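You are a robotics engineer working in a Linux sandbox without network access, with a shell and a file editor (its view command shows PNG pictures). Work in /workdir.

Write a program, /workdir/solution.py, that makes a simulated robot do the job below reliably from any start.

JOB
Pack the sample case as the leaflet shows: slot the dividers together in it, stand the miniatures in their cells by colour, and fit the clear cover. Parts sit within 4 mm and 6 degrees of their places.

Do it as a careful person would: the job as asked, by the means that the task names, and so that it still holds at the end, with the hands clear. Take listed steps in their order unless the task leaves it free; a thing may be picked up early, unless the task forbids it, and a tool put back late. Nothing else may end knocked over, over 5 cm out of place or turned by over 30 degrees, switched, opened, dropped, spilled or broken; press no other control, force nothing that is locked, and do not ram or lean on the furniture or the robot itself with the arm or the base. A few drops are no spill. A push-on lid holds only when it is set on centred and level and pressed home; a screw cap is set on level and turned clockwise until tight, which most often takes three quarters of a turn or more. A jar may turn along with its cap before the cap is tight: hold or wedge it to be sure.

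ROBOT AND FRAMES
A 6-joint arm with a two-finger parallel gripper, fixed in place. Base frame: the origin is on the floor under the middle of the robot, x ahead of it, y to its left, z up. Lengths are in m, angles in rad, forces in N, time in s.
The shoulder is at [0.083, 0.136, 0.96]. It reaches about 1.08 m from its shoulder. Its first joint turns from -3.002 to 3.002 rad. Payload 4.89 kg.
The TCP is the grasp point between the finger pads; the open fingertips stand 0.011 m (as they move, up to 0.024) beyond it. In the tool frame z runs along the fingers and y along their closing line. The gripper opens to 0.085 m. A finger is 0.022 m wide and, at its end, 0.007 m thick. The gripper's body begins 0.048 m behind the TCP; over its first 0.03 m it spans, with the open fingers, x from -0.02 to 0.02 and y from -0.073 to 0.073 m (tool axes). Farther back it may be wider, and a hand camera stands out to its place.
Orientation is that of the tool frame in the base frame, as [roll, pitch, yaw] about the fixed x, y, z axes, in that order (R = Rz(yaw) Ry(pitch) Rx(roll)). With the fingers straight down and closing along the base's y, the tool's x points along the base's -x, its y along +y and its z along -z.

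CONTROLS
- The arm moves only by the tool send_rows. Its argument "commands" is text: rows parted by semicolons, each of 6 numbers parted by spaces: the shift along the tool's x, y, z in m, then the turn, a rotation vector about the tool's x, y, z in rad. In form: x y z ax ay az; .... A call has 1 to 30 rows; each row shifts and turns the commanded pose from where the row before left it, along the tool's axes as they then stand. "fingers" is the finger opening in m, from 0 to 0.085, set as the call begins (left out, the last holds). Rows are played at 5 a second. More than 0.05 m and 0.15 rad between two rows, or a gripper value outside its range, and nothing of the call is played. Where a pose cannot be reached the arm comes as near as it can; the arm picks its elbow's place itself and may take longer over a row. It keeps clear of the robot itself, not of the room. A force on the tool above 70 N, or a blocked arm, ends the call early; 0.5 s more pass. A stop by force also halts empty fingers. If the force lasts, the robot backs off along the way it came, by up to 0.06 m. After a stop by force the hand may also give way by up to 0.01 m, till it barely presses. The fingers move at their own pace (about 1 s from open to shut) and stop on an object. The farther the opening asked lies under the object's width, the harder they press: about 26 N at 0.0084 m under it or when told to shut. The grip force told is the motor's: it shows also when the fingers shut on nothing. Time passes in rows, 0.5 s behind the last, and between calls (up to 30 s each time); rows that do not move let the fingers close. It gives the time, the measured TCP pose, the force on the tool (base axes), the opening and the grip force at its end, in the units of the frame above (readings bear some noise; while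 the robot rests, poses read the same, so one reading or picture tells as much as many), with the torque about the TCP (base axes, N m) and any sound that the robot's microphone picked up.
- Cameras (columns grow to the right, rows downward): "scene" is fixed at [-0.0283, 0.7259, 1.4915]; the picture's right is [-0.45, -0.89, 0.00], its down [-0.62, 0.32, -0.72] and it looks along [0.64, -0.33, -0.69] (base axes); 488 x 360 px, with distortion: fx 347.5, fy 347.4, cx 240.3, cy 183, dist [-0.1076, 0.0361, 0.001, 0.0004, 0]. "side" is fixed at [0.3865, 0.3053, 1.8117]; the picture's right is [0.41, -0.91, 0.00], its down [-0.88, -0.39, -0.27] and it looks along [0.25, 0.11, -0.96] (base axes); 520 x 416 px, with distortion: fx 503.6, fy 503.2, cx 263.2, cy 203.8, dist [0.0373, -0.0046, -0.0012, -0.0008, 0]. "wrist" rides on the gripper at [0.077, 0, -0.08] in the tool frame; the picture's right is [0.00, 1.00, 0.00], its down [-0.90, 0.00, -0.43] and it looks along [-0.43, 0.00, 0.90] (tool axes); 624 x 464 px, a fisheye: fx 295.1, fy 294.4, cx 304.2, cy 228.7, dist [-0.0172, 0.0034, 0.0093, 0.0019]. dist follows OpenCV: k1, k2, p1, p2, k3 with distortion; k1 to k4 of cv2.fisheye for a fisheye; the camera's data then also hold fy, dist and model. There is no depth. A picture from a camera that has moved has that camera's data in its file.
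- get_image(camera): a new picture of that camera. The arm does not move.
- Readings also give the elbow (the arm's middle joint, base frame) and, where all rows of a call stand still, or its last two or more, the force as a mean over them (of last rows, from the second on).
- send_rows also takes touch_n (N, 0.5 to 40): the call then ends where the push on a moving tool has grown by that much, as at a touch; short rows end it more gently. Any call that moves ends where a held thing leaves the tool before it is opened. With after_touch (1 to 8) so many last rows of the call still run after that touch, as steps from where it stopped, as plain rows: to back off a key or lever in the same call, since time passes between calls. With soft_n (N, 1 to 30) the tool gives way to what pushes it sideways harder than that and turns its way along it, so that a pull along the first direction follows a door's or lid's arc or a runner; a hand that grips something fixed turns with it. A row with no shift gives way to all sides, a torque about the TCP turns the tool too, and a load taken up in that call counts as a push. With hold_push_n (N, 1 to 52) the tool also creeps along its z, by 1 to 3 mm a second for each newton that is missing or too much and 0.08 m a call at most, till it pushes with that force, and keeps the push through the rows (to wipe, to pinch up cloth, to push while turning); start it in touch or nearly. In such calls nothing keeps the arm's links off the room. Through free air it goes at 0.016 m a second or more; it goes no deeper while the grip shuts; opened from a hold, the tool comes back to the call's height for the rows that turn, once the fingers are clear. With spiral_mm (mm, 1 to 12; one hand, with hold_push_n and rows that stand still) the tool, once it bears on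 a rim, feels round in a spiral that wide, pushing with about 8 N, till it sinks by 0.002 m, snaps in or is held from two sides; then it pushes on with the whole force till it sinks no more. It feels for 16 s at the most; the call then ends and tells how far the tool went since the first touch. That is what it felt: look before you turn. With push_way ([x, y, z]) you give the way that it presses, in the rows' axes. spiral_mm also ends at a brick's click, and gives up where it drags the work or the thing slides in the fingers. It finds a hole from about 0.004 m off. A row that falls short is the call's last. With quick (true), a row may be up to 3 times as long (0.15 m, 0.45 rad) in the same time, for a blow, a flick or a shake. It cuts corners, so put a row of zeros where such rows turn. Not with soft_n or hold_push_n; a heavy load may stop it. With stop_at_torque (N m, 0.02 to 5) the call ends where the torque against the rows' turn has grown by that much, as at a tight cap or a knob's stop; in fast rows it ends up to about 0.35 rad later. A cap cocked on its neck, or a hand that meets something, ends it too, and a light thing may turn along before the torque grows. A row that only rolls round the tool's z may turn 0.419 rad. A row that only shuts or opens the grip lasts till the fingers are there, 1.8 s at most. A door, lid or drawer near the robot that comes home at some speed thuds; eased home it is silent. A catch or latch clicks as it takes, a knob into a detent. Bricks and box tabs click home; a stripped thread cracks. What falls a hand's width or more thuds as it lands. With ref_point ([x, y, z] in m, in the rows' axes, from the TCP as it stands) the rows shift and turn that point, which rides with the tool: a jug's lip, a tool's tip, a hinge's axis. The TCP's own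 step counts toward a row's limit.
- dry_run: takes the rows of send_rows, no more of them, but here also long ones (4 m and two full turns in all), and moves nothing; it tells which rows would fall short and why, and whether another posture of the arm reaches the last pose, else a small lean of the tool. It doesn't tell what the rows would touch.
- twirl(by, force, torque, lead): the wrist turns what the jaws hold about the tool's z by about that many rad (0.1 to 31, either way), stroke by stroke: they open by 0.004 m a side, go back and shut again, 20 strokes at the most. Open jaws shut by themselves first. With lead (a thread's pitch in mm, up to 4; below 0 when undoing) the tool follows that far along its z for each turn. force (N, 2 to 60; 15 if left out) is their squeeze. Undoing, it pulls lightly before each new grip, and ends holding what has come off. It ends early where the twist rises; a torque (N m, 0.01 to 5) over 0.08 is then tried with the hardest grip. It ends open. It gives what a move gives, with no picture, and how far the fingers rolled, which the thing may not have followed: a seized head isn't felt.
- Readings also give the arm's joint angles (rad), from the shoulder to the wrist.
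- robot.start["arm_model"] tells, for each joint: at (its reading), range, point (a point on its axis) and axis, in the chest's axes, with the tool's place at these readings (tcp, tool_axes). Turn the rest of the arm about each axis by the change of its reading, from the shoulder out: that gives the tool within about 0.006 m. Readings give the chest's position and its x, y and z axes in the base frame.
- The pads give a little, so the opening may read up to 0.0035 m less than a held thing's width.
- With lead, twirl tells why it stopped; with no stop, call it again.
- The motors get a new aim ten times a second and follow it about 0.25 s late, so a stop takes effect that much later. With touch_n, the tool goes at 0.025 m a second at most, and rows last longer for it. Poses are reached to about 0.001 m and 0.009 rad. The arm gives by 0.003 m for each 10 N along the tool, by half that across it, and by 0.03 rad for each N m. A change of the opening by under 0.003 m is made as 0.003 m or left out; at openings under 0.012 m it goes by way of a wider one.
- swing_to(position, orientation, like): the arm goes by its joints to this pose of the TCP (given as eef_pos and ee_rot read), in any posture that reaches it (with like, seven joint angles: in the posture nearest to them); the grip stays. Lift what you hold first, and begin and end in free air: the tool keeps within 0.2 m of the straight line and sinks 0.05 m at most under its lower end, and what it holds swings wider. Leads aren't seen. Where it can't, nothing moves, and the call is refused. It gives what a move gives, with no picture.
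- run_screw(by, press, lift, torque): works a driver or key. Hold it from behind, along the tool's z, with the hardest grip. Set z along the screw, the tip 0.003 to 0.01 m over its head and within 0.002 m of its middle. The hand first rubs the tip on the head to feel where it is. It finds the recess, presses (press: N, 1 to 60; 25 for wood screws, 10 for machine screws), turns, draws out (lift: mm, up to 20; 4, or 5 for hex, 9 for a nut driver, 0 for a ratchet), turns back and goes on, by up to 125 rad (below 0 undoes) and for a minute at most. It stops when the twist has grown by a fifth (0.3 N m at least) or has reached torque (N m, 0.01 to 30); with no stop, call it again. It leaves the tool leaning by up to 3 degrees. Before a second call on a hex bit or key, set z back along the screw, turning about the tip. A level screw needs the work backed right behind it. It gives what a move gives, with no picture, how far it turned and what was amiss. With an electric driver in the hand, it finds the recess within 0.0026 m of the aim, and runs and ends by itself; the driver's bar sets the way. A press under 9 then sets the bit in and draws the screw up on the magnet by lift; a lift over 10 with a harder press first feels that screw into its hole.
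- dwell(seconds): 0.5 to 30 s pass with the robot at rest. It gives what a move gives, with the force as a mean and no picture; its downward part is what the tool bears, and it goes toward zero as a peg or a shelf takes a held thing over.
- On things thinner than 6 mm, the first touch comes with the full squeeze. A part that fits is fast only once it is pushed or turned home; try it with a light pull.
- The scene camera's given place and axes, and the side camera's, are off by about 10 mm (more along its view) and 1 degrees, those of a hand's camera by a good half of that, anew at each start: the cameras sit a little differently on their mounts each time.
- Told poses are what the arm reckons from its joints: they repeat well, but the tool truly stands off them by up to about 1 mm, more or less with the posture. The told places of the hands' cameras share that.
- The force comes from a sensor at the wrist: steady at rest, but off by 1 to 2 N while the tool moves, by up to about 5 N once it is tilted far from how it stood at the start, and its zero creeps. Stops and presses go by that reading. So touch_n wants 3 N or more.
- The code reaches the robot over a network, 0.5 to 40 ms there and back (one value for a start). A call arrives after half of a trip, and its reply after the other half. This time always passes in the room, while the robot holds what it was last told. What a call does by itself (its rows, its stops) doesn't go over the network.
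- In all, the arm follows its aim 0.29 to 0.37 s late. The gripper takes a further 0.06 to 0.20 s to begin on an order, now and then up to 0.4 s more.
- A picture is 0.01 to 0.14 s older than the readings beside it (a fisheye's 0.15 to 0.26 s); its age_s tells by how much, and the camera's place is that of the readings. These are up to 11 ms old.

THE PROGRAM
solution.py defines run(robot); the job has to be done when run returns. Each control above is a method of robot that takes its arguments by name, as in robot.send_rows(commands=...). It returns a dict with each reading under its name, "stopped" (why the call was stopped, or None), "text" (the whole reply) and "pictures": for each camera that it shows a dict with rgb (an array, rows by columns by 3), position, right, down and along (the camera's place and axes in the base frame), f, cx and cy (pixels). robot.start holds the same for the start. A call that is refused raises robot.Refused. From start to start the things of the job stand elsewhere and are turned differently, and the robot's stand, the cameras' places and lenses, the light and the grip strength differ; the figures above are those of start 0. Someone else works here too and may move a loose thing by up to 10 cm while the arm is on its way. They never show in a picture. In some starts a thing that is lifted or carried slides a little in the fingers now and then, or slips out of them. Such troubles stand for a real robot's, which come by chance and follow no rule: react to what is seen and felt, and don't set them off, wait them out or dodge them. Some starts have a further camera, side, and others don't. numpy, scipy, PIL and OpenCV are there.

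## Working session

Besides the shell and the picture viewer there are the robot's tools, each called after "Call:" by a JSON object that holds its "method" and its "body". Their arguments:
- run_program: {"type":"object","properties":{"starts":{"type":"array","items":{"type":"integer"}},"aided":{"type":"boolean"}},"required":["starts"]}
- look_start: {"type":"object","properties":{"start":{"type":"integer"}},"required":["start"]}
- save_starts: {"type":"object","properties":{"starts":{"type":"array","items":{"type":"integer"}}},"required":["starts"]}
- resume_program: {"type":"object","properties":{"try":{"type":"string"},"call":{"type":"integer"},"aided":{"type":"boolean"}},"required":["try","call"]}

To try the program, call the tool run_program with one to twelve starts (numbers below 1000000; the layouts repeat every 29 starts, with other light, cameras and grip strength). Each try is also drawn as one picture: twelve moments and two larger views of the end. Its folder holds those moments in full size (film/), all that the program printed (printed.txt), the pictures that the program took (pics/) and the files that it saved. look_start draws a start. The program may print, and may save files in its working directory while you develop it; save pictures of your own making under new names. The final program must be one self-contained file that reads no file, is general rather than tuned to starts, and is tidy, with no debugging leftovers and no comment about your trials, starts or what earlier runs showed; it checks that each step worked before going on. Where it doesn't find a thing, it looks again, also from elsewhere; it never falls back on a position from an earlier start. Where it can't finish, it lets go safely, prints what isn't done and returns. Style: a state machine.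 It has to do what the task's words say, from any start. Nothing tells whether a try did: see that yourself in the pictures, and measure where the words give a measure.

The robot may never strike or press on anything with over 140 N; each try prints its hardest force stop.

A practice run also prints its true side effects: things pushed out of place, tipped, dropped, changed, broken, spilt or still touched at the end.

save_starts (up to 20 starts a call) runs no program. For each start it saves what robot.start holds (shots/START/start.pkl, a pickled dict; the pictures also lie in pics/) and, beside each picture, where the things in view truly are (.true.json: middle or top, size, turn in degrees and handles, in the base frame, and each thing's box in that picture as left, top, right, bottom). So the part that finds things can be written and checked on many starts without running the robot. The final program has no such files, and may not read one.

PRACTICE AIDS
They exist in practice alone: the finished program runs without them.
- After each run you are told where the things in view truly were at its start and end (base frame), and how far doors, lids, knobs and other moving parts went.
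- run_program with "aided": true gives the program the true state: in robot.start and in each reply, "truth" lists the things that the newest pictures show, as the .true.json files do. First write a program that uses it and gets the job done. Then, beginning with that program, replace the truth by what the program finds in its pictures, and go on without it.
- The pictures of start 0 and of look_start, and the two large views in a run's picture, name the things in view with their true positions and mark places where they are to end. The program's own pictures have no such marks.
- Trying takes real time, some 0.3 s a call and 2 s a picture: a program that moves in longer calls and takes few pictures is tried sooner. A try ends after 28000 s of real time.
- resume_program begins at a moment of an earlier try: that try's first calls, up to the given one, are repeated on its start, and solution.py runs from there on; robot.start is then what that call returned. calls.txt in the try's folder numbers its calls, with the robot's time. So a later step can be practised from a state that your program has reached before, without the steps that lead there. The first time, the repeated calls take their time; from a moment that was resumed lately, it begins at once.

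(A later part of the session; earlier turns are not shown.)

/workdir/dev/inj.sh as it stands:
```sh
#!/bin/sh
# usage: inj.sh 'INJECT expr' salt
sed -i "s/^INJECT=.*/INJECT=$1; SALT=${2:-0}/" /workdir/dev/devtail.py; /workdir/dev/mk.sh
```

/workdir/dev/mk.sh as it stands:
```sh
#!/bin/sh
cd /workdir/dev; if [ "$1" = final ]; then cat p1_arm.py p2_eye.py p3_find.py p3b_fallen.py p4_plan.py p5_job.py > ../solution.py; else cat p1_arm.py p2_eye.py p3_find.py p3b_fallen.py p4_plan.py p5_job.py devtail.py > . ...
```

```bash
cd /workdir/dev; cat p4_plan.py; sed -n 1,230p p5_job.py
```

```text
# ---------------------------------------------------------------- choosing grasps

MOST_TILT = 61 * DEG


@functools.lru_cache(maxsize=None)
def hand_points(opening):
    """Points that fill the hand, in its own axes."""
    def filled(*spans):
        corners = box(*spans)
        ticks = [np.linspace(low, high, 2 + int((high - low) / (7 * MM)))
                 for low, high in zip(corners.min(axis=0), corners.max(axis=0))]
        return np.stack(np.meshgrid(*ticks), axis=-1).reshape(-1, 3)

    half, tip = opening / 2 / MM, fingertip(opening) / MM
    finger = np.vstack([filled(22, (half, half + 8), (tip - 38, tip)), filled(27, (half, 47), (-48, -36)),
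                        filled(27, (half, half + 16), (tip - 46, tip - 38)),
                        filled(27, (half, half + 31), (-48, tip - 45))])
    body = [filled(40, 146, (-80, -48)), filled(80, 80, (-190, -75)), filled((-68, -30), 50, (-120, -75)),
            filled((55, 102), 40, (-115, -70)), filled(120, 120, (-200, -190))]
    return np.vstack([finger, finger * [1, -1, 1]] + body)


class Roofs:
    """How high the known things stand over each place of the table."""
    PITCH, SIZE = 2 * MM, 1.3

    def __init__(self, parts, table):
        self.heights = np.full((round(2 * self.SIZE / self.PITCH),) * 2, table, np.float32)
        for solid in sorted((solid for part in parts for solid in part.solids()), key=lambda s: s[:, 2].max()):
            cv2.fillConvexPoly(self.heights, cv2.convexHull(self.cells(solid)), float(solid[:, 2].max()))
        self.heights = cv2.dilate(self.heights, np.ones((3, 3), np.uint8))

    def cells(self, points):
        return np.clip(np.round((points[..., :2] + self.SIZE) / self.PITCH), 0, len(self.heights) - 1).astype(np.int32)

    def over(self, points):
        """How high each point is over the things under it."""
        cells = self.cells(points)
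        return points[..., 2] - self.heights[cells[..., 1], cells[..., 0]]

    def room(self, points):
        """How far each point is from the nearest thing."""
        bare = (self.heights == self.heights.min()).astype(np.uint8)
        cells = self.cells(points)
        return cv2.distanceTransform(bare, cv2.DIST_L2, 3)[cells[..., 1], cells[..., 0]] * self.PITCH


@dataclass
class Grasp:
    """Where the hand goes, the part's pose in the hand, its thickness there, and any extra opening on the way in."""
    hand: Pose
    hold: Pose
    thickness: float
    extra: float

    @staticmethod
    def of(pose, grip, thickness, extra=0.0):
        return Grasp(pose @ grip, grip.inverse(), thickness * MM, extra)

    @property
    def opening(self):
        return self.thickness + (13 if self.thickness < 20 * MM else 17 if self.thickness < 40 * MM else 9) * MM


def backed_off(hand, by):
    """The hand drawn up as steeply as it can go without the fingers moving across their closing line."""
    return hand.shifted(by * unit(UP - hand.R[2, 1] * hand.R[:, 1]))


def pinch(point, facing, lean, depth):
    """The hand with its axis through a point and its closed fingertips `depth` beyond it."""
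    axes = hand_axes(facing, lean)
    return Pose(point + (depth - fingertip(0.01)) * axes[:, 2], axes)


def cap_pinch(lean):
    """The hand on a miniature's cap, as far down as its shoulder allows."""
    slope = abs(lean) * DEG
    height = 91 + 4 * math.sin(slope)
    depth = min(9.5, (height - 81.5 - 11 * math.sin(slope)) / math.cos(slope))
    return pinch(height * MM * UP, 0.0, lean * DEG, depth * MM)


def fallen_miniature_grasps(part):
    """Grasps all around a miniature that lies or leans, by its cap or by its body."""
    grips = [(0.5, cap_pinch(sign * lean), 18) for lean in (0, 20, 35, 50, 70, 90) for sign in (-1, 1)]
    for height, lean, sign, depth in itertools.product(
            range(60, 10, -8), (35, 50, 65, 90, 115, 130, 150, 180), (-1, 1), (8, 3)):
        if 95 - height <= lean <= 205 - 2 * height:
            grips.append((abs(height - 50) / 60 + (8 - depth) / 8,
                          pinch(height * MM * UP, 0.0, sign * lean * DEG, depth * MM), 30 + height // 11))
    for roll in range(0, 360, 15):
        rolled = part.pose @ Pose.level((0, 0, 0), bearing(part.pose.R[2]) + roll * DEG)
        for cost, grip, thickness in grips if abs(rolled.R[2, 1]) < 0.3 else ():
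            grasp = Grasp.of(rolled, grip, thickness)
            yield cost + 8 * abs(rolled.R[2, 1]) + grasp.hand.R[2, 2] + grip.R[2, 2], grasp


def fallen_divider_grasps(part):
    """Grasps by the faces, which may scoop the top edge up as they shut, and grasps from edge to edge."""
    upper_face, last = math.copysign(1, part.pose.R[2, 1]), DIVIDERS[part.kind] / 2 / MM - 6
    for flip, lean, offset in itertools.product((0, math.pi), (0, 15, -15, -30, -42), np.linspace(-last, last, 9)):
        cost = abs(lean) / 10 + abs(offset) / 30
        for scoop, depth in itertools.product((0, 11, 22, 31, 35), (24, 16, 9, 6)):
            raised = part.pose @ Pose(R=turn([-upper_face * scoop * DEG, 0, 0])) @ Pose(-scoop**2 / 85 * MM * UP)
            grip = pinch(np.array([offset, 0, 44 - depth]) * MM, flip, lean * DEG, 0.0)
            yield cost + scoop / 10 + 24 / depth, Grasp.of(raised, grip, 3, 2 * DIVIDER_HEIGHT * math.sin(scoop * DEG))
        for sway, depth in itertools.product((0, 7, -7, 14, -14), (8, 6.5, 5.2, 4)):
            flat = Pose(np.array([offset, 0, 22]) * MM, turn([(sway - 90 * upper_face) * DEG, 0, 0]))
            grip = flat @ pinch(np.zeros(3), flip, lean * DEG, (depth + abs(sway) / 3 - abs(lean) / 12) * MM)
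            yield cost + abs(sway) / 6 + (20 - depth), Grasp.of(part.pose, grip, 44)


def grasps(part):
    """Ways to take a part, each with what speaks against it."""
    outward = bearing(part.pose.p - SHOULDER)
    if part.astray:
        yield from fallen_divider_grasps(part) if part.kind in DIVIDERS else fallen_miniature_grasps(part)
    elif part.kind in DIVIDERS:
        offsets = (0, 22, -22, 60, -60) if part.kind == "long" else (0, 44, -44)
        for flip, lean, offset, depth, sway in itertools.product(
                (0, math.pi), (0, 10, -10, -20, -28, -35, -42), offsets, (33, 24, 13), (0, 3, -3, 5.5, -5.5)):
            swayed = part.pose @ Pose(R=turn([sway * DEG, 0, 0]))
            grip = pinch(np.array([offset, 0, 44 - depth / 2]) * MM, flip, lean * DEG, depth / 2 * MM)
            yield (abs(lean) / 10 + abs(offset) / 20 + (33 - depth) / 7 + abs(sway) / 2
                   + 0.1 * abs(wrap(part.pose.yaw + flip - outward)), Grasp.of(swayed, grip, 3))
    elif part.kind == "cover":
        for flip, lean in itertools.product((0, math.pi), (0, -15, -30)):
            grip = pinch(88 * MM * UP, flip, lean * DEG, (13 + lean / 6) * MM)
            yield abs(lean) + abs(wrap(part.pose.yaw + flip - outward)), Grasp.of(part.pose, grip, 16)
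    else:
        for swing, lean in itertools.product(range(-165, 180, 15), (0, 10, 20, -20, -28, -35, -42, -48, -54)):
            yield (abs(lean) / 5 + abs(swing) / 90,
                   Grasp.of(Pose.level(part.pose.p, outward + swing * DEG), cap_pinch(lean), 18))


def turned_alike(kind, pose):
    """All the poses in which a part of this kind looks the same."""
    return [pose @ Pose.level((0, 0, 0), yaw * DEG) for yaw in range(0, 360, 15 if kind in COLOURS else 180)]


def shortfall(hand, opening, roofs, lift):
    """By how much a hand pose lacks reach or room; 0 if it is fine."""
    lack = max(0.0, math.cos(MOST_TILT) + hand.R[2, 2])
    if lack:
        return 0.1 + lack
    poses = hand, backed_off(hand, lift)
    for pose in poses:
        stretch, _, roll = posture(pose)
        lack += 3 * max(0.0, stretch - STRETCH, 0.25 - stretch) + 0.2 * max(0.0, abs(roll) - ROLL_LIMIT)
    if lack > 0.02:
        return 0.05 + lack
    points = np.vstack([pose(hand_points(opening)) for pose in poses] + [wrist_points(hand)])
    return lack + max(0.0, MM - roofs.over(points).min())


def best_seat(kind, place, hold, opening, roofs):
    """Of the poses that fill a place, the handiest for a part held this way, and its shortfall."""
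    grip, best = hold.inverse(), None

    def handiness(seat):
        stretch, _, roll = posture(seat @ grip)
        return stretch + 0.03 * abs(roll) + abs((seat @ grip).R[2, 1])

    for seat in sorted(turned_alike(kind, place), key=handiness):
        lack = shortfall(seat @ grip, opening, roofs, 0.06)
        if best is None or lack < best[1]:
            best = seat, lack
        if lack == 0:
            break
    return best


def best_grasp(part, places, roofs, misses=0):
    """The plainest grasp that has reach and room at the part and at one of the places, and its shortfall.

    The more grasps have missed before, the more the choice is varied.
    """
    chance = np.random.default_rng(misses)
    options = [grasp for _, grasp in sorted(grasps(part), key=lambda option: option[0] + misses * chance.random())]
    lacks, best = {}, None
    for place, (index, grasp) in itertools.product(places, enumerate(options)):
        if index not in lacks:
            openings = {grasp.opening + share * grasp.extra for share in (0.4, 0.7, 1)} | {grasp.thickness + 4 * MM}
            lacks[index] = max(shortfall(grasp.hand, opening, roofs, 0.04) for opening in openings)
        if best is None or lacks[index] < best[1]:
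            lack = lacks[index] + best_seat(part.kind, place, grasp.hold, grasp.opening, roofs)[1]
            if best is None or lack < best[1]:
                best = grasp, lack
        if best[1] == 0:
            break
    return best


# ---------------------------------------------------------------- the job

# The leaflet's steps in their order: what goes in, and where in the case.
STEPS = ([("long", Pose([0, row * CELL, FLOOR])) for row in (-0.5, 0.5)]
         + [("short", Pose.level([column * CELL, 0, FLOOR], math.pi / 2)) for column in (0, -1, 1)]
         + [(colour, Pose([(column - 1.5) * CELL, row * CELL, FLOOR]))
            for column, colour in enumerate(COLOURS) for row in (-1, 0, 1)]
         + [("cover", Pose([0, 0, LEDGE]))])
NAMES = {"long": "long divider", "short": "short divider", "cover": "cover",
         **{colour: colour + " miniature" for colour in COLOURS}}

CASE_INSIDE = np.array([173, 128.5]) * MM
ON_ITS_SIDE = Pose([49 * MM, 0, 15 * MM], turn([0, -87.4 * DEG, 0]))
LEDGES = [Pose.level(78 * MM * UP, k * math.pi / 2) @ Pose([0, (26 - half) * MM, 0], turn([math.pi / 2, 0, 0]))
          for k, half in enumerate((75.5, 97.6) * 2)]
TABLE_HEIGHT = 0.74
WORK_RADIUS = 0.6
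CARRY_HEIGHT = 0.125
HOVER = 0.055


class GiveUp(Exception):
    pass


class Packer:
    """The state machine: each state is a method that returns the next state."""

    def __init__(self, robot):
        self.robot, self.arm = robot, Arm(robot)
        scene = robot.start["pictures"]["scene"]
        eye, along = np.array(scene["position"]), np.array(scene["along"])
        self.middle = eye + along * (TABLE_HEIGHT - eye[2]) / along[2]
        self.mount = self.case = self.rack = None
        self.overview, self.first_overview = [], []
        self.loose, self.done = [], set()
        self.first_places, self.empty_grips, self.lost_at = [], [], []
        self.step = self.part = self.grasp = self.hold = self.seat = None
        self.squared = False
        self.tries = collections.Counter()

    def work(self):
        state = self.survey
        try:
            while state:
                state = state()
        except (GiveUp, self.robot.Refused) as trouble:
            print("Cannot finish:", trouble)
        self.withdraw()
        missing = [NAMES[kind] for kind in self.to_do()]
        print("Not in place: " + ", ".join(missing) if missing else "The case is packed and covered.")

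    # ------------------------------------------------------------ what is known

    @property
    def table(self):
        return self.middle[2]

    @property
    def place(self):
        return self.case.pose @ STEPS[self.step][1]

    def to_do(self):
        return [kind for step, (kind, _) in enumerate(STEPS) if step not in self.done]

    def packed(self):
        return [Part(STEPS[step][0], self.case.pose @ STEPS[step][1]) for step in self.done]

    def things(self):
        return [part for part in [self.case, self.rack] + self.packed() + self.loose if part]

    def roofs(self, without=()):
        return Roofs([part for part in self.things() if part is not self.part and part not in without], self.table)

    def in_case(self, point, margin=0.0):
        return bool((np.abs(self.case.pose.inverse()(point)[:2]) < CASE_INSIDE / 2 + margin).all())

    def attempt(self, what, most):
        """Counts the goes at something within the present step; returns how many came before."""
        self.tries[self.step, what] += 1
        if self.tries[self.step, what] > most:
            raise GiveUp("too many tries to " + what)
        return self.tries[self.step, what] - 1

    def holding(self):
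        thickness = self.grasp.thickness
        return max(thickness / 2, thickness - 5 * MM) < self.arm.width < min(1.7 * thickness, thickness + 4 * MM)

    def resting_places(self):
        """Free places to set the present part down, the better ones first."""
        return self.free_slots() + self.ledges() if self.part.kind in DIVIDERS else self.free_spots()

    def free_slots(self):
        """The empty slots of the rack, those with the most room first."""
        others = [part.middle for part in self.loose if part.kind in DIVIDERS and part is not self.part]

        def room(slot):
            return min([1.0] + [span(slot.p - middle) for middle in others])

        slots = sorted((self.rack.pose @ slot for slot in SLOTS), key=room, reverse=True)
        return slots[:max(1, 5 - len(others))]

    def ledges(self):
        """Places flat on the cover where a divider's top edge juts out towards the robot, to be scooped up."""
        ledges = [part.pose @ ledge for part in self.loose if part.kind == "cover" for ledge in LEDGES]
        return sorted(ledges, key=lambda ledge: ledge.R[:, 2] @ (ledge.p - SHOULDER))[:2]

    def free_spots(self):
        """Places on the table between where things stood."""
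        spots = np.array([(a + b) / 2 for a, b in itertools.combinations_with_replacement(self.first_places, 2)])
        radii = np.linalg.norm((spots - SHOULDER)[:, :2], axis=1)
        merit = np.minimum(self.roofs().room(spots), 0.15) - 0.2 * np.abs(radii - 0.63)
        merit[radii > span(self.first_places[0] - SHOULDER) + 0.03] -= 1
        places = []
        for _ in range(3):
            spot = spots[merit.argmax()]
            merit[np.linalg.norm(spots - spot, axis=1) < 0.05] -= 0.04
            places.append(Pose.level(spot, bearing(spot - SHOULDER)))
        return places + [place @ ON_ITS_SIDE for place in places if self.part.kind in COLOURS]

    # ------------------------------------------------------------ moving

    def hanging(self, hand):
        """How far the lowest point of the hand, or of what it holds, lies under the TCP."""
        solids = Part(self.part.kind, hand @ self.hold).solids() if self.hold else []
        return max([0.03] + [hand.p[2] - solid[:, 2].min() for solid in solids])

    def travel(self, goal, rest=2, **options):
        """Up, across and down, well above the things and keeping to the near side of the table."""
        tops = [solid[:, 2].max() + 0.018 for part in self.things() for solid in part.solids()]
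        between, angle = blend(self.arm.aim, goal)
        clear = max(tops + [self.table + CARRY_HEIGHT]) + max(self.hanging(between(k / 4)) for k in range(5))
        if span(goal.p - self.arm.aim.p) < 0.015 and angle < 0.3:
            clear = max(goal.p[2], self.arm.aim.p[2])
        ends = [pose.at_height(max(pose.p[2], clear)) for pose in (self.arm.aim, goal)]
        radii = [span(pose.p - SHOULDER) for pose in ends]
        far = ends[int(radii[1] > radii[0])]
        corner = far.shifted(-heading(bearing(far.p - SHOULDER)) * max(0.0, abs(radii[1] - radii[0]) - 0.1))
        return self.arm.move(ends[0], corner, ends[1], goal, rest=rest, **options)

    def ease_down(self, hand, newtons=5.0):
        """Lowers the hand until it bears on something; returns how far above the given pose that is."""
        if not self.arm.feel(hand.raised(3 * MM), newtons):
            self.arm.feel(hand.raised(-(2.3 + newtons / 3) * MM), newtons, step=1.5 * MM)
        return self.arm.pose.p[2] - hand.p[2]

    def gauge(self, hand, clearance, newtons):
        """Sets the held divider on an edge that it should meet at this hand pose, and notes how low it really hangs."""
        above = hand.raised(clearance)
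        self.arm.move(self.arm.aim.at_height(above.p[2]), above, step=0.02)
        if not self.holding():
            return
        self.arm.feel(hand.raised(3 * MM))
        self.arm.feel(hand.raised(-0.02), newtons, step=1.5 * MM)
        high = self.arm.pose.p[2] - hand.p[2]
        if abs(high) > 2 * MM:
            self.hold = self.hold @ Pose(-max(high, -10 * MM) * UP)
        self.arm.move(self.arm.aim.raised(0.012))

    def settle(self, seat, shifts, slack):
        """Lets the held part down at each of some shifts (mm) from a seat; returns the pose in which it went down."""
        for along, aside in shifts:
            pose = seat @ Pose([along * MM, aside * MM, 0])
            hand = pose @ self.hold.inverse()
            self.arm.move(hand.at_height(self.arm.aim.p[2]))
            if not self.holding():
                break
            if self.ease_down(hand, 6.0) < slack and self.holding():
                return pose
            self.arm.move(self.arm.aim.raised(2.5 * MM))
        return None

    def put_down(self, places):
        """Lowers the held part onto the first of the places that suits the hand; returns its pose if it got there."""
        roofs = self.roofs()
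        seat, _ = min((best_seat(self.part.kind, place, self.hold, self.grasp.opening, roofs) for place in places),
                      key=lambda option: option[1])
        if not self.travel(seat.raised(0.045) @ self.hold.inverse()):
            return None
        if self.part.kind in DIVIDERS and seat.R[2, 2] < 0.9 and self.cover_has_moved():
            return None
        if self.part.kind not in DIVIDERS or seat.R[2, 2] < 0.9:
            return self.settle(seat, [(0, 0)], 0.025)
        self.gauge(seat @ Pose([0, 6 * MM, COMB_HEIGHT]) @ self.hold.inverse(), 0.03, 8.0)
        return self.settle(seat, [(0, aside) for aside in (0, 1, -1, 2, -2, 3, -3)], 0.01)

    def let_go(self):
        self.arm.fingers(self.grasp.opening)
        self.hold = None
        self.arm.move(self.arm.aim.raised(HOVER), step=0.028, rest=2)

    def press(self, top, facing, newtons):
        """Presses on a point with shut fingers; returns by how much it stands too high."""
        hand = min((pinch(top, facing + flip, 0.0, 0.0) for flip in (0, math.pi)),
                   key=lambda pose: abs(posture(pose)[2]))
        self.arm.move(hand.at_height(self.arm.aim.p[2] + 0.02), hand.raised(0.03), fingers=0.0)
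        high = self.ease_down(hand, newtons)
        self.arm.move(hand.raised(HOVER))
        return high

    def withdraw(self):
        if self.hold and self.holding():
            self.put_down(self.resting_places())
            self.let_go()
        outward = bearing(self.middle - SHOULDER)
        self.travel(Pose(SHOULDER + 0.45 * heading(outward) + 0.12 * UP, hand_axes(outward)))

    # ------------------------------------------------------------ looking

    def look(self):
        picture = self.robot.get_image(camera="wrist")["pictures"]["wrist"]
        return View(picture, self.arm.pose, self.arm.width, self.mount)

    def look_from(self, point, back, height, facing, lean):
        """A view from `back` short of a point and `height` over the table."""
        eye, axes = Pose(point - back * heading(facing)).at_height(self.table + height).p, hand_axes(facing, lean * DEG)
        self.travel(Pose(eye - axes @ CAMERA_ON_HAND, axes), fingers=0.085)
        return self.look()

    def look_around(self, point, number, slanting=False):
        """Three views of a place from different sides, and other ones for each number."""
        facing = bearing(point - SHOULDER) + (0, 25, -25)[number % 3] * DEG
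        back, height, swing, lean = (0.18, 0.2, -62, 28) if slanting else (0.085, 0.29, 80, 0)
        return [self.look_from(point, back, height + 0.02 * (number % 2), facing + side * swing * DEG, lean)
                for side in (-1, 0, 1)]

    def renew(self, kinds, parts):
        self.loose = [part for part in self.loose if part.kind not in kinds] + [part for part in parts if part]
```

```bash
cd /workdir/dev; sed -n 231,660p p5_job.py
```

```text
    def cover_has_moved(self):
        """Looks at the cover under the hand and brings its pose up to date."""
        known = next(part for part in self.loose if part.kind == "cover")
        found = find_cover([self.look()], known.pose.p, 0.15)
        self.renew(("cover",), [found or known])
        return not found or min(np.abs(pose(CASE_BODY[0]) - known.pose(CASE_BODY[0])).max()
                                for pose in turned_alike("cover", found.pose)) > 2.5 * MM

    def notice_miniatures(self, views, centre, radius):
        """Brings the list of standing miniatures up to date for what the views show around a place."""
        def loose(part):
            return (all(part.apart(other.pose.p) > 0.02 for other in self.packed() if other.kind in COLOURS)
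                    and all(part.apart(other.pose.p) > 0.07 for other in self.loose if other.kind == "cover")
                    and sum(part.apart(point) < 0.015 for point in self.empty_grips) < 2)

        def unseen(part):
            return (all(part.apart(other.pose.p) > 0.03 for other in seen)
                    and (part.apart(centre) > radius - 0.01 or shown(views, part.pose(CAP)).min() < 1))

        seen = []
        for inside in (False, True):
            level = Pose(centre).at_height(self.table + inside * FLOOR).p
            seen += [part for part in find_miniatures(views, level, radius)
                     if self.in_case(part.pose.p, 0.01) == inside and loose(part)]
        self.renew(COLOURS, seen + [part for part in self.loose if part.kind in COLOURS and (part.astray or unseen(part))])

    def notice_fallen(self, views, centre, radius):
        """Brings the list of miniatures that lie or lean up to date for what the views show around a place."""
        self.loose = [part for part in self.loose if part.kind not in COLOURS or not part.astray
                      or span(part.pose(CAP_MIDDLE) - centre) > radius]
        finds = []
        for cap in find_caps(views, Pose(centre).at_height(self.table).p, radius):
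            rivals = [part for part in self.loose if part.kind in COLOURS and part.apart(cap) < 0.025
                      and self.in_case(part.pose.p, 0.03)]
            roofs, near = Roofs([part for part in self.things() if part not in rivals], self.table), steepest(views, cap, 4)
            if roofs.over(cap) > 5 * MM and is_new(self.first_overview, cap):
                part, score = find_fallen_miniature(near, cap, roofs)
                if score > max([0.38] + [rate(near, rival, roofs) + 0.15 for rival in rivals]):
                    finds.append((score, part, rivals))
        for _, part, rivals in sorted(finds, key=lambda find: -find[0]):
            self.loose = [other for other in self.loose if other not in rivals]
            foot = Pose(part.pose(CAP_MIDDLE)).at_height(self.table + FLOOR * self.in_case(part.pose.p))
            if all(np.linalg.norm(other.middle - part.middle) > 0.028 for other in self.loose):
                self.loose.append(Part(part.kind, foot) if np.linalg.norm(foot.p - part.pose.p) < 0.017 else part)

    def notice_case(self, views, carried=()):
        """Brings the case's pose up to date by its outline and what is in it; False if the views don't show it."""
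        inside = [STEPS[step] for step in self.done]
        caps = [spot(CAP_FACE) for kind, spot in inside if kind in COLOURS]
        edges = [spot(box(DIVIDERS[kind] / MM - 8, 3, (43.99, 44))) for kind, spot in inside if kind in DIVIDERS]
        full = len(caps) == 12
        looks = [Look(caps, "yellow", 0.03)] if full else LOOKS["case"] + [Look(edges, "pale")] * bool(edges)
        around = list(carried) + [solid for part in self.loose if part.kind in COLOURS for solid in part.solids()]

        def fitted(pose, reaches):
            within = [(pose @ spot)(piece) for kind, spot in inside if kind in COLOURS for piece in (SHOULDERS, CAP)]
            return fit(views, pose, looks, (0.01, 0.01, 0, 0, 0, 0.05), reaches, around + within * (not full))

        def merit(found):
            moved = self.case.apart(found.pose.p) > 2 * MM
            return found.support * (found.spread[:2].max() < MM) - 0.03 * moved + 0.17 * full

        options = [fitted(self.case.pose, reaches) for reaches in ((4, 3, 2), (10, 6, 3, 2))]
        if max(map(merit, options)) < 0.7:
            for guess in guess_cases(views, self.case.pose.p, 0.15):
                guess = min(turned_alike("case", guess), key=lambda pose: abs(wrap(pose.yaw - self.case.pose.yaw)))
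                options.append(fitted(fitted(guess, (14, 8, 4)).pose, (4, 3, 2)))
        best = max(options, key=merit)
        if merit(best) < 0.55:
            return False
        self.case = Part("case", best.pose)
        return True

    # ------------------------------------------------------------ states: finding the things

    def survey(self):
        """Sweeps the camera over the table in a zigzag, each time along another one."""
        number = self.attempt("find everything", 9)
        outward, radius = bearing(self.middle - SHOULDER), span(self.middle - SHOULDER)
        self.overview = []
        for station in range(-3, 4):
            facing = outward + 0.2 * station + 0.05 * (number % 3)
            back, lean = (0.17, -12) if (station + number) % 2 else (0.03, -6)
            self.overview.append(self.look_from(SHOULDER + radius * heading(facing), back, 0.43, facing, lean))
        return self.take_stock if self.mount else self.calibrate

    def calibrate(self):
        """Looks at the case from five sides, which tells both its pose and the camera's seat on the hand."""
        freedom = (1, 1, 0.002, 0, 0, 1)
        for guess in guess_cases(self.overview, self.middle, WORK_RADIUS)[:2]:
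            outward = bearing(guess.p - SHOULDER)
            ahead = outward + wrap(guess.yaw - outward, math.pi / 2)
            views = [self.look_from(guess.p, back, height, ahead + swing * DEG, lean)
                     for swing, lean, back, height in ((90, 0, 0.04, 0.235), (0, 0, 0.04, 0.235), (0, 30, 0.16, 0.2),
                                                       (0, -20, -0.04, 0.255), (-90, 0, 0.04, 0.235))]
            found = fit(views, guess, LOOKS["case"], freedom, (24, 14, 8, 4, 2), mount=camera_on_hand())
            found = fit(views + self.overview, found.pose, LOOKS["case"], freedom, (8, 4, 2, 2), mount=found.mount)
            if found.support > 0.75:
                self.mount, self.middle[2] = found.mount, found.pose.p[2]
                self.case = Part("case", min(turned_alike("case", found.pose),
                                             key=lambda pose: pose.R[:, 0] @ heading(outward + math.pi / 2)))
                return self.take_stock
        return self.survey

    def take_stock(self):
        """Finds the case, the cover and the miniatures in the survey's views."""
        self.first_overview = self.first_overview or self.overview
        if not self.notice_case(steepest(self.overview, self.case.pose.p, 3)):
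            return self.survey
        self.renew(("cover",) + COLOURS, [find_cover(self.overview, self.middle, WORK_RADIUS)])
        self.notice_miniatures(self.overview, self.middle, WORK_RADIUS)
        if self.step is None:
            self.first_places = [part.pose.p for part in self.things()]
        if self.to_do()[0] in DIVIDERS:
            return self.read_rack if self.rack else self.seek_rack
        self.notice_fallen(self.overview, self.middle, WORK_RADIUS)
        return self.inspect

    def seek_rack(self):
        """Looks closely at what may be the rack."""
        for guess in guess_racks(self.overview, self.middle, WORK_RADIUS, self.case.pose):
            self.rack = find_rack([self.look_from(guess.p, 0.03, 0.25, bearing(guess.p - SHOULDER), -8)], guess)
            if self.rack:
                return self.read_rack
        return self.survey

    def read_rack(self):
        """Looks along the rack's slots for the dividers that stand in them."""
        slots = [self.rack.pose @ slot for slot in SLOTS]
        slot = slots[(2, 1, 3, 0, 4)[self.attempt("read the rack", 8) % 5]]
        grasp, _ = best_grasp(Part("short", slot), [self.case.pose.raised(FLOOR)], Roofs([], self.table))
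        self.travel(grasp.hand.raised(0.1), fingers=0.085)
        views = [self.look()]
        found = [find_divider(views, slot) for slot in slots]
        if all(found):
            self.rack.pose = self.rack.pose.nudged(np.median([a.to(b.pose) for a, b in zip(slots, found)], axis=0))
        self.renew(DIVIDERS, found)
        missing = [kind for kind in DIVIDERS if sum(part.kind == kind for part in self.loose) < self.to_do().count(kind)]
        if missing and self.step is not None:
            spots, number = [self.rack.pose.p, self.case.pose.p] + self.lost_at, self.attempt("find a divider", 9)
            if missing[0] == self.to_do()[0] or number % 3 == 0:
                self.loose.append(Part(missing[0], Pose(spots[number % len(spots)]), True))
        return self.choose

    def inspect(self):
        """Looks into the case from above and notes which cells are rightly filled."""
        views = self.look_around(self.case.pose.p, self.attempt("inspect the case", 10))
        if not self.notice_case(views):
            return self.survey
        for part in find_miniatures(views, self.case.pose.raised(FLOOR).p, 0.1):
            for step, (kind, spot) in enumerate(STEPS):
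                gap = part.apart(self.case.pose(spot.p))
                if kind == part.kind and gap < 3.2 * MM:
                    self.done.add(step)
                elif kind in COLOURS and gap < 0.02:
                    self.done.discard(step)
        self.notice_miniatures(views, self.case.pose.p, 0.14)
        self.notice_fallen(views, self.case.pose.p, 0.14)
        return self.choose

    # ------------------------------------------------------------ states: fetching a part

    def choose(self):
        """Takes up the leaflet's next step with the nearest part that suits it, but first sees to what has fallen."""
        self.step = min(set(range(len(STEPS))) - self.done, default=None)
        if self.step is None:
            return None
        fallen = [part for part in self.loose if part.astray]
        suitable = fallen or [part for part in self.loose if part.kind == STEPS[self.step][0]]
        if not suitable:
            return self.survey
        self.part = min(suitable, key=lambda part: part.apart(self.place.p))
        if not fallen:
            return self.approach
        return self.size_up_divider if self.part.kind in DIVIDERS else self.size_up_miniature

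    def approach(self):
        """Hovers over the part and looks whether it and its neighbours are still where they were seen."""
        number, misses = self.attempt("reach the " + NAMES[self.part.kind], 14), self.tries[self.step, "grip"]
        kind, expected = self.part.kind, self.part.pose
        grasp, _ = best_grasp(self.part, [self.place], self.roofs(), misses)
        self.travel(grasp.hand.raised(HOVER + 0.012 * (number % 3)), fingers=grasp.opening)
        views = [self.look()]
        if kind not in COLOURS:
            self.loose.remove(self.part)
            self.renew([], [find_cover(views, expected.p, 0.12) if kind == "cover" else find_divider(views, expected)])
        self.notice_miniatures(views, expected.p, 0.14)
        there = [part for part in self.loose if part.kind == kind and part.apart(expected.p) < 0.01]
        if not there:
            return self.choose
        self.part = there[0]
        self.grasp, _ = best_grasp(self.part, [self.place], self.roofs(), misses)
        return self.take

    def size_up_miniature(self):
        """Looks at a fallen miniature from three sides."""
        middle = self.part.middle
        views = self.look_around(middle, self.attempt("pick up what has fallen", 16))
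        if self.in_case(middle, 0.05):
            self.notice_case(views)
        self.notice_miniatures(views, middle, 0.15)
        self.notice_fallen(views, middle, 0.15)
        fallen = [part for part in self.loose if part.astray and part.apart(middle) < 0.14]
        self.part = min(fallen, key=lambda part: part.apart(middle), default=None)
        return self.plan_rescue if self.part else self.choose

    def size_up_divider(self):
        """Looks from six sides for a divider that is not in the rack; it may even have fallen into its place."""
        kind, expected = self.part.kind, self.part.middle
        middle, number = Pose(expected).at_height(self.table).p, self.attempt("pick up what has fallen", 16)
        views = self.look_around(middle, number) + self.look_around(middle, number, slanting=True)
        self.loose.remove(self.part)
        if kind == STEPS[self.step][0] and self.in_case(middle, 0.05) and self.notice_case(views[:3]):
            if find_divider(views[:3], self.place):
                return self.press_divider
        self.part, score = find_fallen_divider(views, self.part, self.table, self.things())
        in_rack = self.rack.pose.inverse() @ self.part.pose
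        slotted = in_rack.R[2, 2] > 0.98 and in_rack.p[2] < 0.012 and np.abs(in_rack.p[:2]).max() < 0.07
        sure = span(self.part.middle - expected) < np.interp(score, (0.3, 0.36, 0.5, 0.55), (0, 0.008, 0.008, 0.07))
        if slotted or score < 0.24 or not sure and self.attempt("make out a fallen divider", 16) % 3 == 2:
            return self.survey
        self.loose.append(self.part)
        self.lost_at = [self.part.middle]
        return self.plan_rescue if sure else self.size_up_divider

    def plan_rescue(self):
        """Plans to pick up the fallen part, or else a neighbour that is in the way."""
        def plan(part, without=()):
            self.part = part
            return *best_grasp(part, self.resting_places(), self.roofs(without), self.tries[self.step, "grip"]), part

        fallen, family = self.part, DIVIDERS if self.part.kind in DIVIDERS else COLOURS
        near = [part for part in self.loose
                if part.kind in family and part is not fallen and part.apart(fallen.middle) < 0.14]
        plans = [plan(fallen)]
        if plans[0][1] > 2 * MM and plan(fallen, near)[1] < plans[0][1] - 2 * MM:
            for part in sorted(near, key=lambda part: (not part.astray, span(part.middle - fallen.middle))):
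                plans.append(plan(part))
                if plans[-1][1] < 2 * MM:
                    break
        self.grasp, lack, self.part = min(plans, key=lambda option: option[1])
        if lack > 0.015:
            raise GiveUp("a fallen part is out of reach")
        self.part.astray = True
        return self.take

    def take(self):
        """Comes down around the part, shuts the fingers and lifts it clear."""
        hand, opening = self.grasp.hand, self.grasp.opening + self.grasp.extra
        self.travel(backed_off(hand, 0.04), rest=0, fingers=opening)
        down = not self.arm.feel(hand) or self.arm.pose.p[2] < hand.p[2] + 3 * MM
        if down:
            self.arm.fingers(0.0)
        if not (down and self.holding()):
            if self.arm.width < 1.5 * MM:
                self.empty_grips.append(self.part.pose.p)
            self.arm.fingers(opening)
            self.arm.move(backed_off(hand, HOVER), step=0.028)
            misses = self.attempt("grip", 10)
            self.part.astray |= self.part.kind in DIVIDERS and misses % 3 == 1
            return self.choose
        self.loose.remove(self.part)
        slip = (self.arm.pose.inverse() @ hand @ self.grasp.hold).p - self.grasp.hold.p
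        self.hold, self.squared = self.grasp.hold.shifted(slip * [1, 0, 1]), False
        self.arm.move(self.arm.aim.raised(0.02), step=0.01)
        return self.set_aside if self.part.astray else self.carry

    def carry(self):
        """Brings the part over its place and looks at the case and at how the part sits in the fingers."""
        self.attempt("bring the " + NAMES[self.part.kind] + " to the case", 30)
        kind, expected = self.part.kind, self.place
        self.seat, lack = best_seat(kind, expected, self.hold, self.grasp.opening, self.roofs())
        if lack > 0.02:
            return self.set_aside
        height = LIP + (0.018 if self.squared else 0.045) if kind in DIVIDERS else CARRY_HEIGHT
        over = self.seat.at_height(self.table + height) @ self.hold.inverse()
        if kind in DIVIDERS:
            over = over.shifted(6 * MM * heading(bearing(-over.R[:, 0])))
        arrived = self.holding() and self.travel(over)
        if not self.holding():
            return self.recover
        if not arrived:
            return self.carry
        view, carried = self.look(), Part(kind, self.arm.pose @ self.hold)
        if not self.notice_case([view], carried.hiders()):
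            return self.seek_case
        if kind in DIVIDERS and self.squared:
            between_pads = self.grasp.hold.shifted((self.hold.p - self.grasp.hold.p) * [1, 0, 1])
            self.hold = self.arm.pose.inverse() @ find_held_divider(view, Part(kind, self.arm.pose @ between_pads))
        if kind == "cover":
            found = fit([view], carried.pose, LOOKS[kind], (0.005, 0.002, 0.005, 0.02, 0.05, 0.02), (12, 8, 4, 2, 2))
            self.hold = self.arm.pose.inverse() @ found.pose
        if span(self.place.p - expected.p) > 0.01 or carried.apart(self.arm.pose(self.hold.p)) > 4 * MM:
            return self.carry
        self.seat = self.place @ expected.inverse() @ self.seat
        if kind in DIVIDERS and not self.squared:
            return self.square_up
        if self.attempt("put the " + NAMES[kind] + " in", 15) % 5 == 4:
            return self.set_aside
        return self.slot_in if kind in DIVIDERS else self.fit_cover if kind == "cover" else self.stand_in

    def seek_case(self):
        """Looks for the case from higher up, with the part still in the fingers."""
        self.arm.move(self.arm.aim.raised(0.1).shifted(0.04 * heading(bearing(-self.arm.aim.R[:, 0]))), rest=2)
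        found = self.notice_case([self.look()], Part(self.part.kind, self.arm.pose @ self.hold).hiders())
        return self.carry if found and self.attempt("find the case", 12) % 3 < 2 else self.set_aside

    def set_aside(self):
        """Sets the part down on a free place, to be gripped afresh."""
        places = self.resting_places()
        first = self.tries[self.step, "find a free place"] % len(places)
        seat = self.holding() and self.put_down(places[first:] + places[:first])
        if not self.holding():
            return self.recover
        if not seat:
            self.attempt("find a free place", 8)
            return self.set_aside
        self.let_go()
        self.loose.append(Part(self.part.kind, seat, seat.R[2, 2] < 0.9))
        if not self.part.astray:
            return self.survey
        return self.inspect if self.part.kind in COLOURS and self.in_case(self.part.middle, 0.03) else self.choose

    def recover(self):
        """After the part has left the fingers, a divider is looked for under the hand and anything else all over."""
        self.hold, self.lost_at = None, [self.arm.pose.p]
        if self.part.kind not in DIVIDERS:
            return self.survey
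        self.loose.append(Part(self.part.kind, self.arm.pose, True))
        return self.choose

    # ------------------------------------------------------------ states: putting it in

    def square_up(self):
        """Sets the divider's lower edge on the case's rim, which levels it and tells how low it hangs."""
        own = self.case.pose.inverse() @ self.seat
        wall = np.array([0, 66.6] if self.part.kind == "long" else [88.7, 0]) * MM
        hand = min((self.case.pose @ Pose([*(side * wall), LIP], own.R) @ self.hold.inverse() for side in (-1, 1)),
                   key=lambda pose: posture(pose)[0])
        self.gauge(hand, 0.025 if self.squared else 0.045, 20.0)
        self.squared = True
        return self.carry

    def slot_in(self):
        """Dips one end of the divider into the case, feels for the wall with it, levels it and lets it down."""
        half, grip = DIVIDERS[self.part.kind] / 2, self.hold.inverse()
        end = 1 if (self.attempt("slot the divider in", 15) + self.step) % 2 else -1

        def tipped(out, lead, trail):
            corner = Pose([end * (half + out * MM), 0, LIP - FLOOR + lead * MM],
                          turn([0, end * (trail - lead) * MM / (2 * half), 0]))
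            return self.seat @ corner @ Pose([-end * half, 0, 0]) @ grip

        def push():
            return (self.arm.force - free) @ self.seat.R * [-end, 1, 1]

        def sinks(*where):
            for _ in range(3):
                stuck = self.arm.feel(tipped(*where), 7.0, 2.5 * MM, rest=3)
                if stuck or push()[2] < 1.6 or abs(push()[1]) < 0.6:
                    return not stuck and push()[2] < 1.6
                self.seat = self.seat @ Pose([0, math.copysign(MM, push()[1]), 0])
            return False

        self.arm.move(tipped(-4.5, 8, 22), rest=3)
        free = self.arm.force
        if not sinks(-4.5, -4, 10):
            return self.square_up
        enough = 1.0 + max(0.0, push()[0])
        wall = next((out for out in range(-2, 6)
                     if self.arm.feel(tipped(out, -4, 10), step=2.5 * MM, rest=3) or push()[0] > enough), None)
        if wall is None or self.arm.feel(tipped(wall + 0.5, -4, -3), 7.0, 1.5 * MM) or not sinks(wall, -5, -5):
            return self.square_up
        shifts = ((-1, 0), (0, 0), (-2, 0), (1, 0), (-1, 1), (-1, -1))
        seat = self.settle(self.seat, [(end * (wall + along), aside) for along, aside in shifts], 0.012)
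        if not seat:
            return self.square_up
        self.case.pose = self.case.pose.shifted(seat.p - self.place.p)
        self.let_go()
        return self.press_divider

    def press_divider(self):
        """Presses across the divider's top edge, which also tells whether it is right down."""
        top = self.place([CELL / 2 if self.part.kind == "long" else 0, 0, DIVIDER_HEIGHT])
        return self.judge(self.press(top, self.place.yaw + math.pi / 2, 8.0))

    def judge(self, high):
        """The state that follows when a part was found to stand this much too high in its place."""
        if abs(high) < 2.5 * MM:
            self.done.add(self.step)
        elif high < 0:
            return self.survey
        else:
            self.loose.append(Part(self.part.kind, self.place.raised(high)))
        return self.choose

    def stand_in(self):
        """Lets the miniature down into its cell."""
        if not self.settle(self.seat, [(0, 0)], 0.02):
            return self.carry
        self.let_go()
        return self.check_miniature

    def check_miniature(self):
        """Looks whether the miniature stands in the middle of its cell."""
        views = [self.look()]
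        self.notice_case(views, [self.place(SHOULDERS), self.place(CAP)])
        there = find_miniatures(views, self.place.p, 0.025)
        if there and there[0].kind == self.part.kind and there[0].apart(self.place.p) < 2.8 * MM:
            self.done.add(self.step)
            return self.choose
        return self.inspect

    def fit_cover(self):
        """Lets the cover down over the case's lip."""
        if not self.settle(self.seat, [(0, 0), (2, 2), (-2, -2), (2, -2), (-2, 2)], 0.006):
            return self.carry
        self.let_go()
        return self.press_cover

    def press_cover(self):
        """Presses the cover home by its knob, which also tells whether it is right down."""
        return self.judge(self.press(self.place(KNOB_TOP * UP), self.place.yaw, 20.0))


def run(robot):
    Packer(robot).work()
```

```bash
cd /workdir/dev; ./inj.sh '[(range(0,5),5)]' 7; cat f.sh n.sh; ls /workdir; ls /workdir/tries | tail -5
```

```text
1883 ../solution.py
#!/bin/sh
# usage: f.sh run step : the gist of one step
awk -v s="$2" '/^STATE/{on=($3==s)} on' /workdir/runs/$1/notes.txt | grep -E "STATE|fallen|grasp|INJECT|stopped|ease_down|'fingers': 0.0}|heard" | sed -e 's/stopped in row \([0-9]*\): the force on the tool changed.*/TOUCH r\1/' -e "s/{'touch_n': \([0-9.]*\)}/t\1/" -e 's/  */ /g' -e 's/^STATE \([a-z_]*\).*/@\1/' | cut -c1-110 | awk '/^@/{printf "%s ",$0; next} {print}'
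#!/bin/sh
# usage: n.sh run 'start pattern' count [occurrence]
awk -v p="$2" -v n="$3" -v o="${4:-1}" '$0~p && !f {k++; if(k==o) f=1} f && c<n {print; c++}' /workdir/runs/$1/notes.txt | sed -e 's/stopped in row \([0-9]*\): the force on the tool changed.*/TOUCH r\1/' -e "s/{'touch_n': \([0-9.]*\)}/t\1/" -e 's/  */ /g' | cut -c1-150
dev
pics
runs
shots
solution.py
start0
tmpls: cannot access '/workdir/tries': No such file or directory
```

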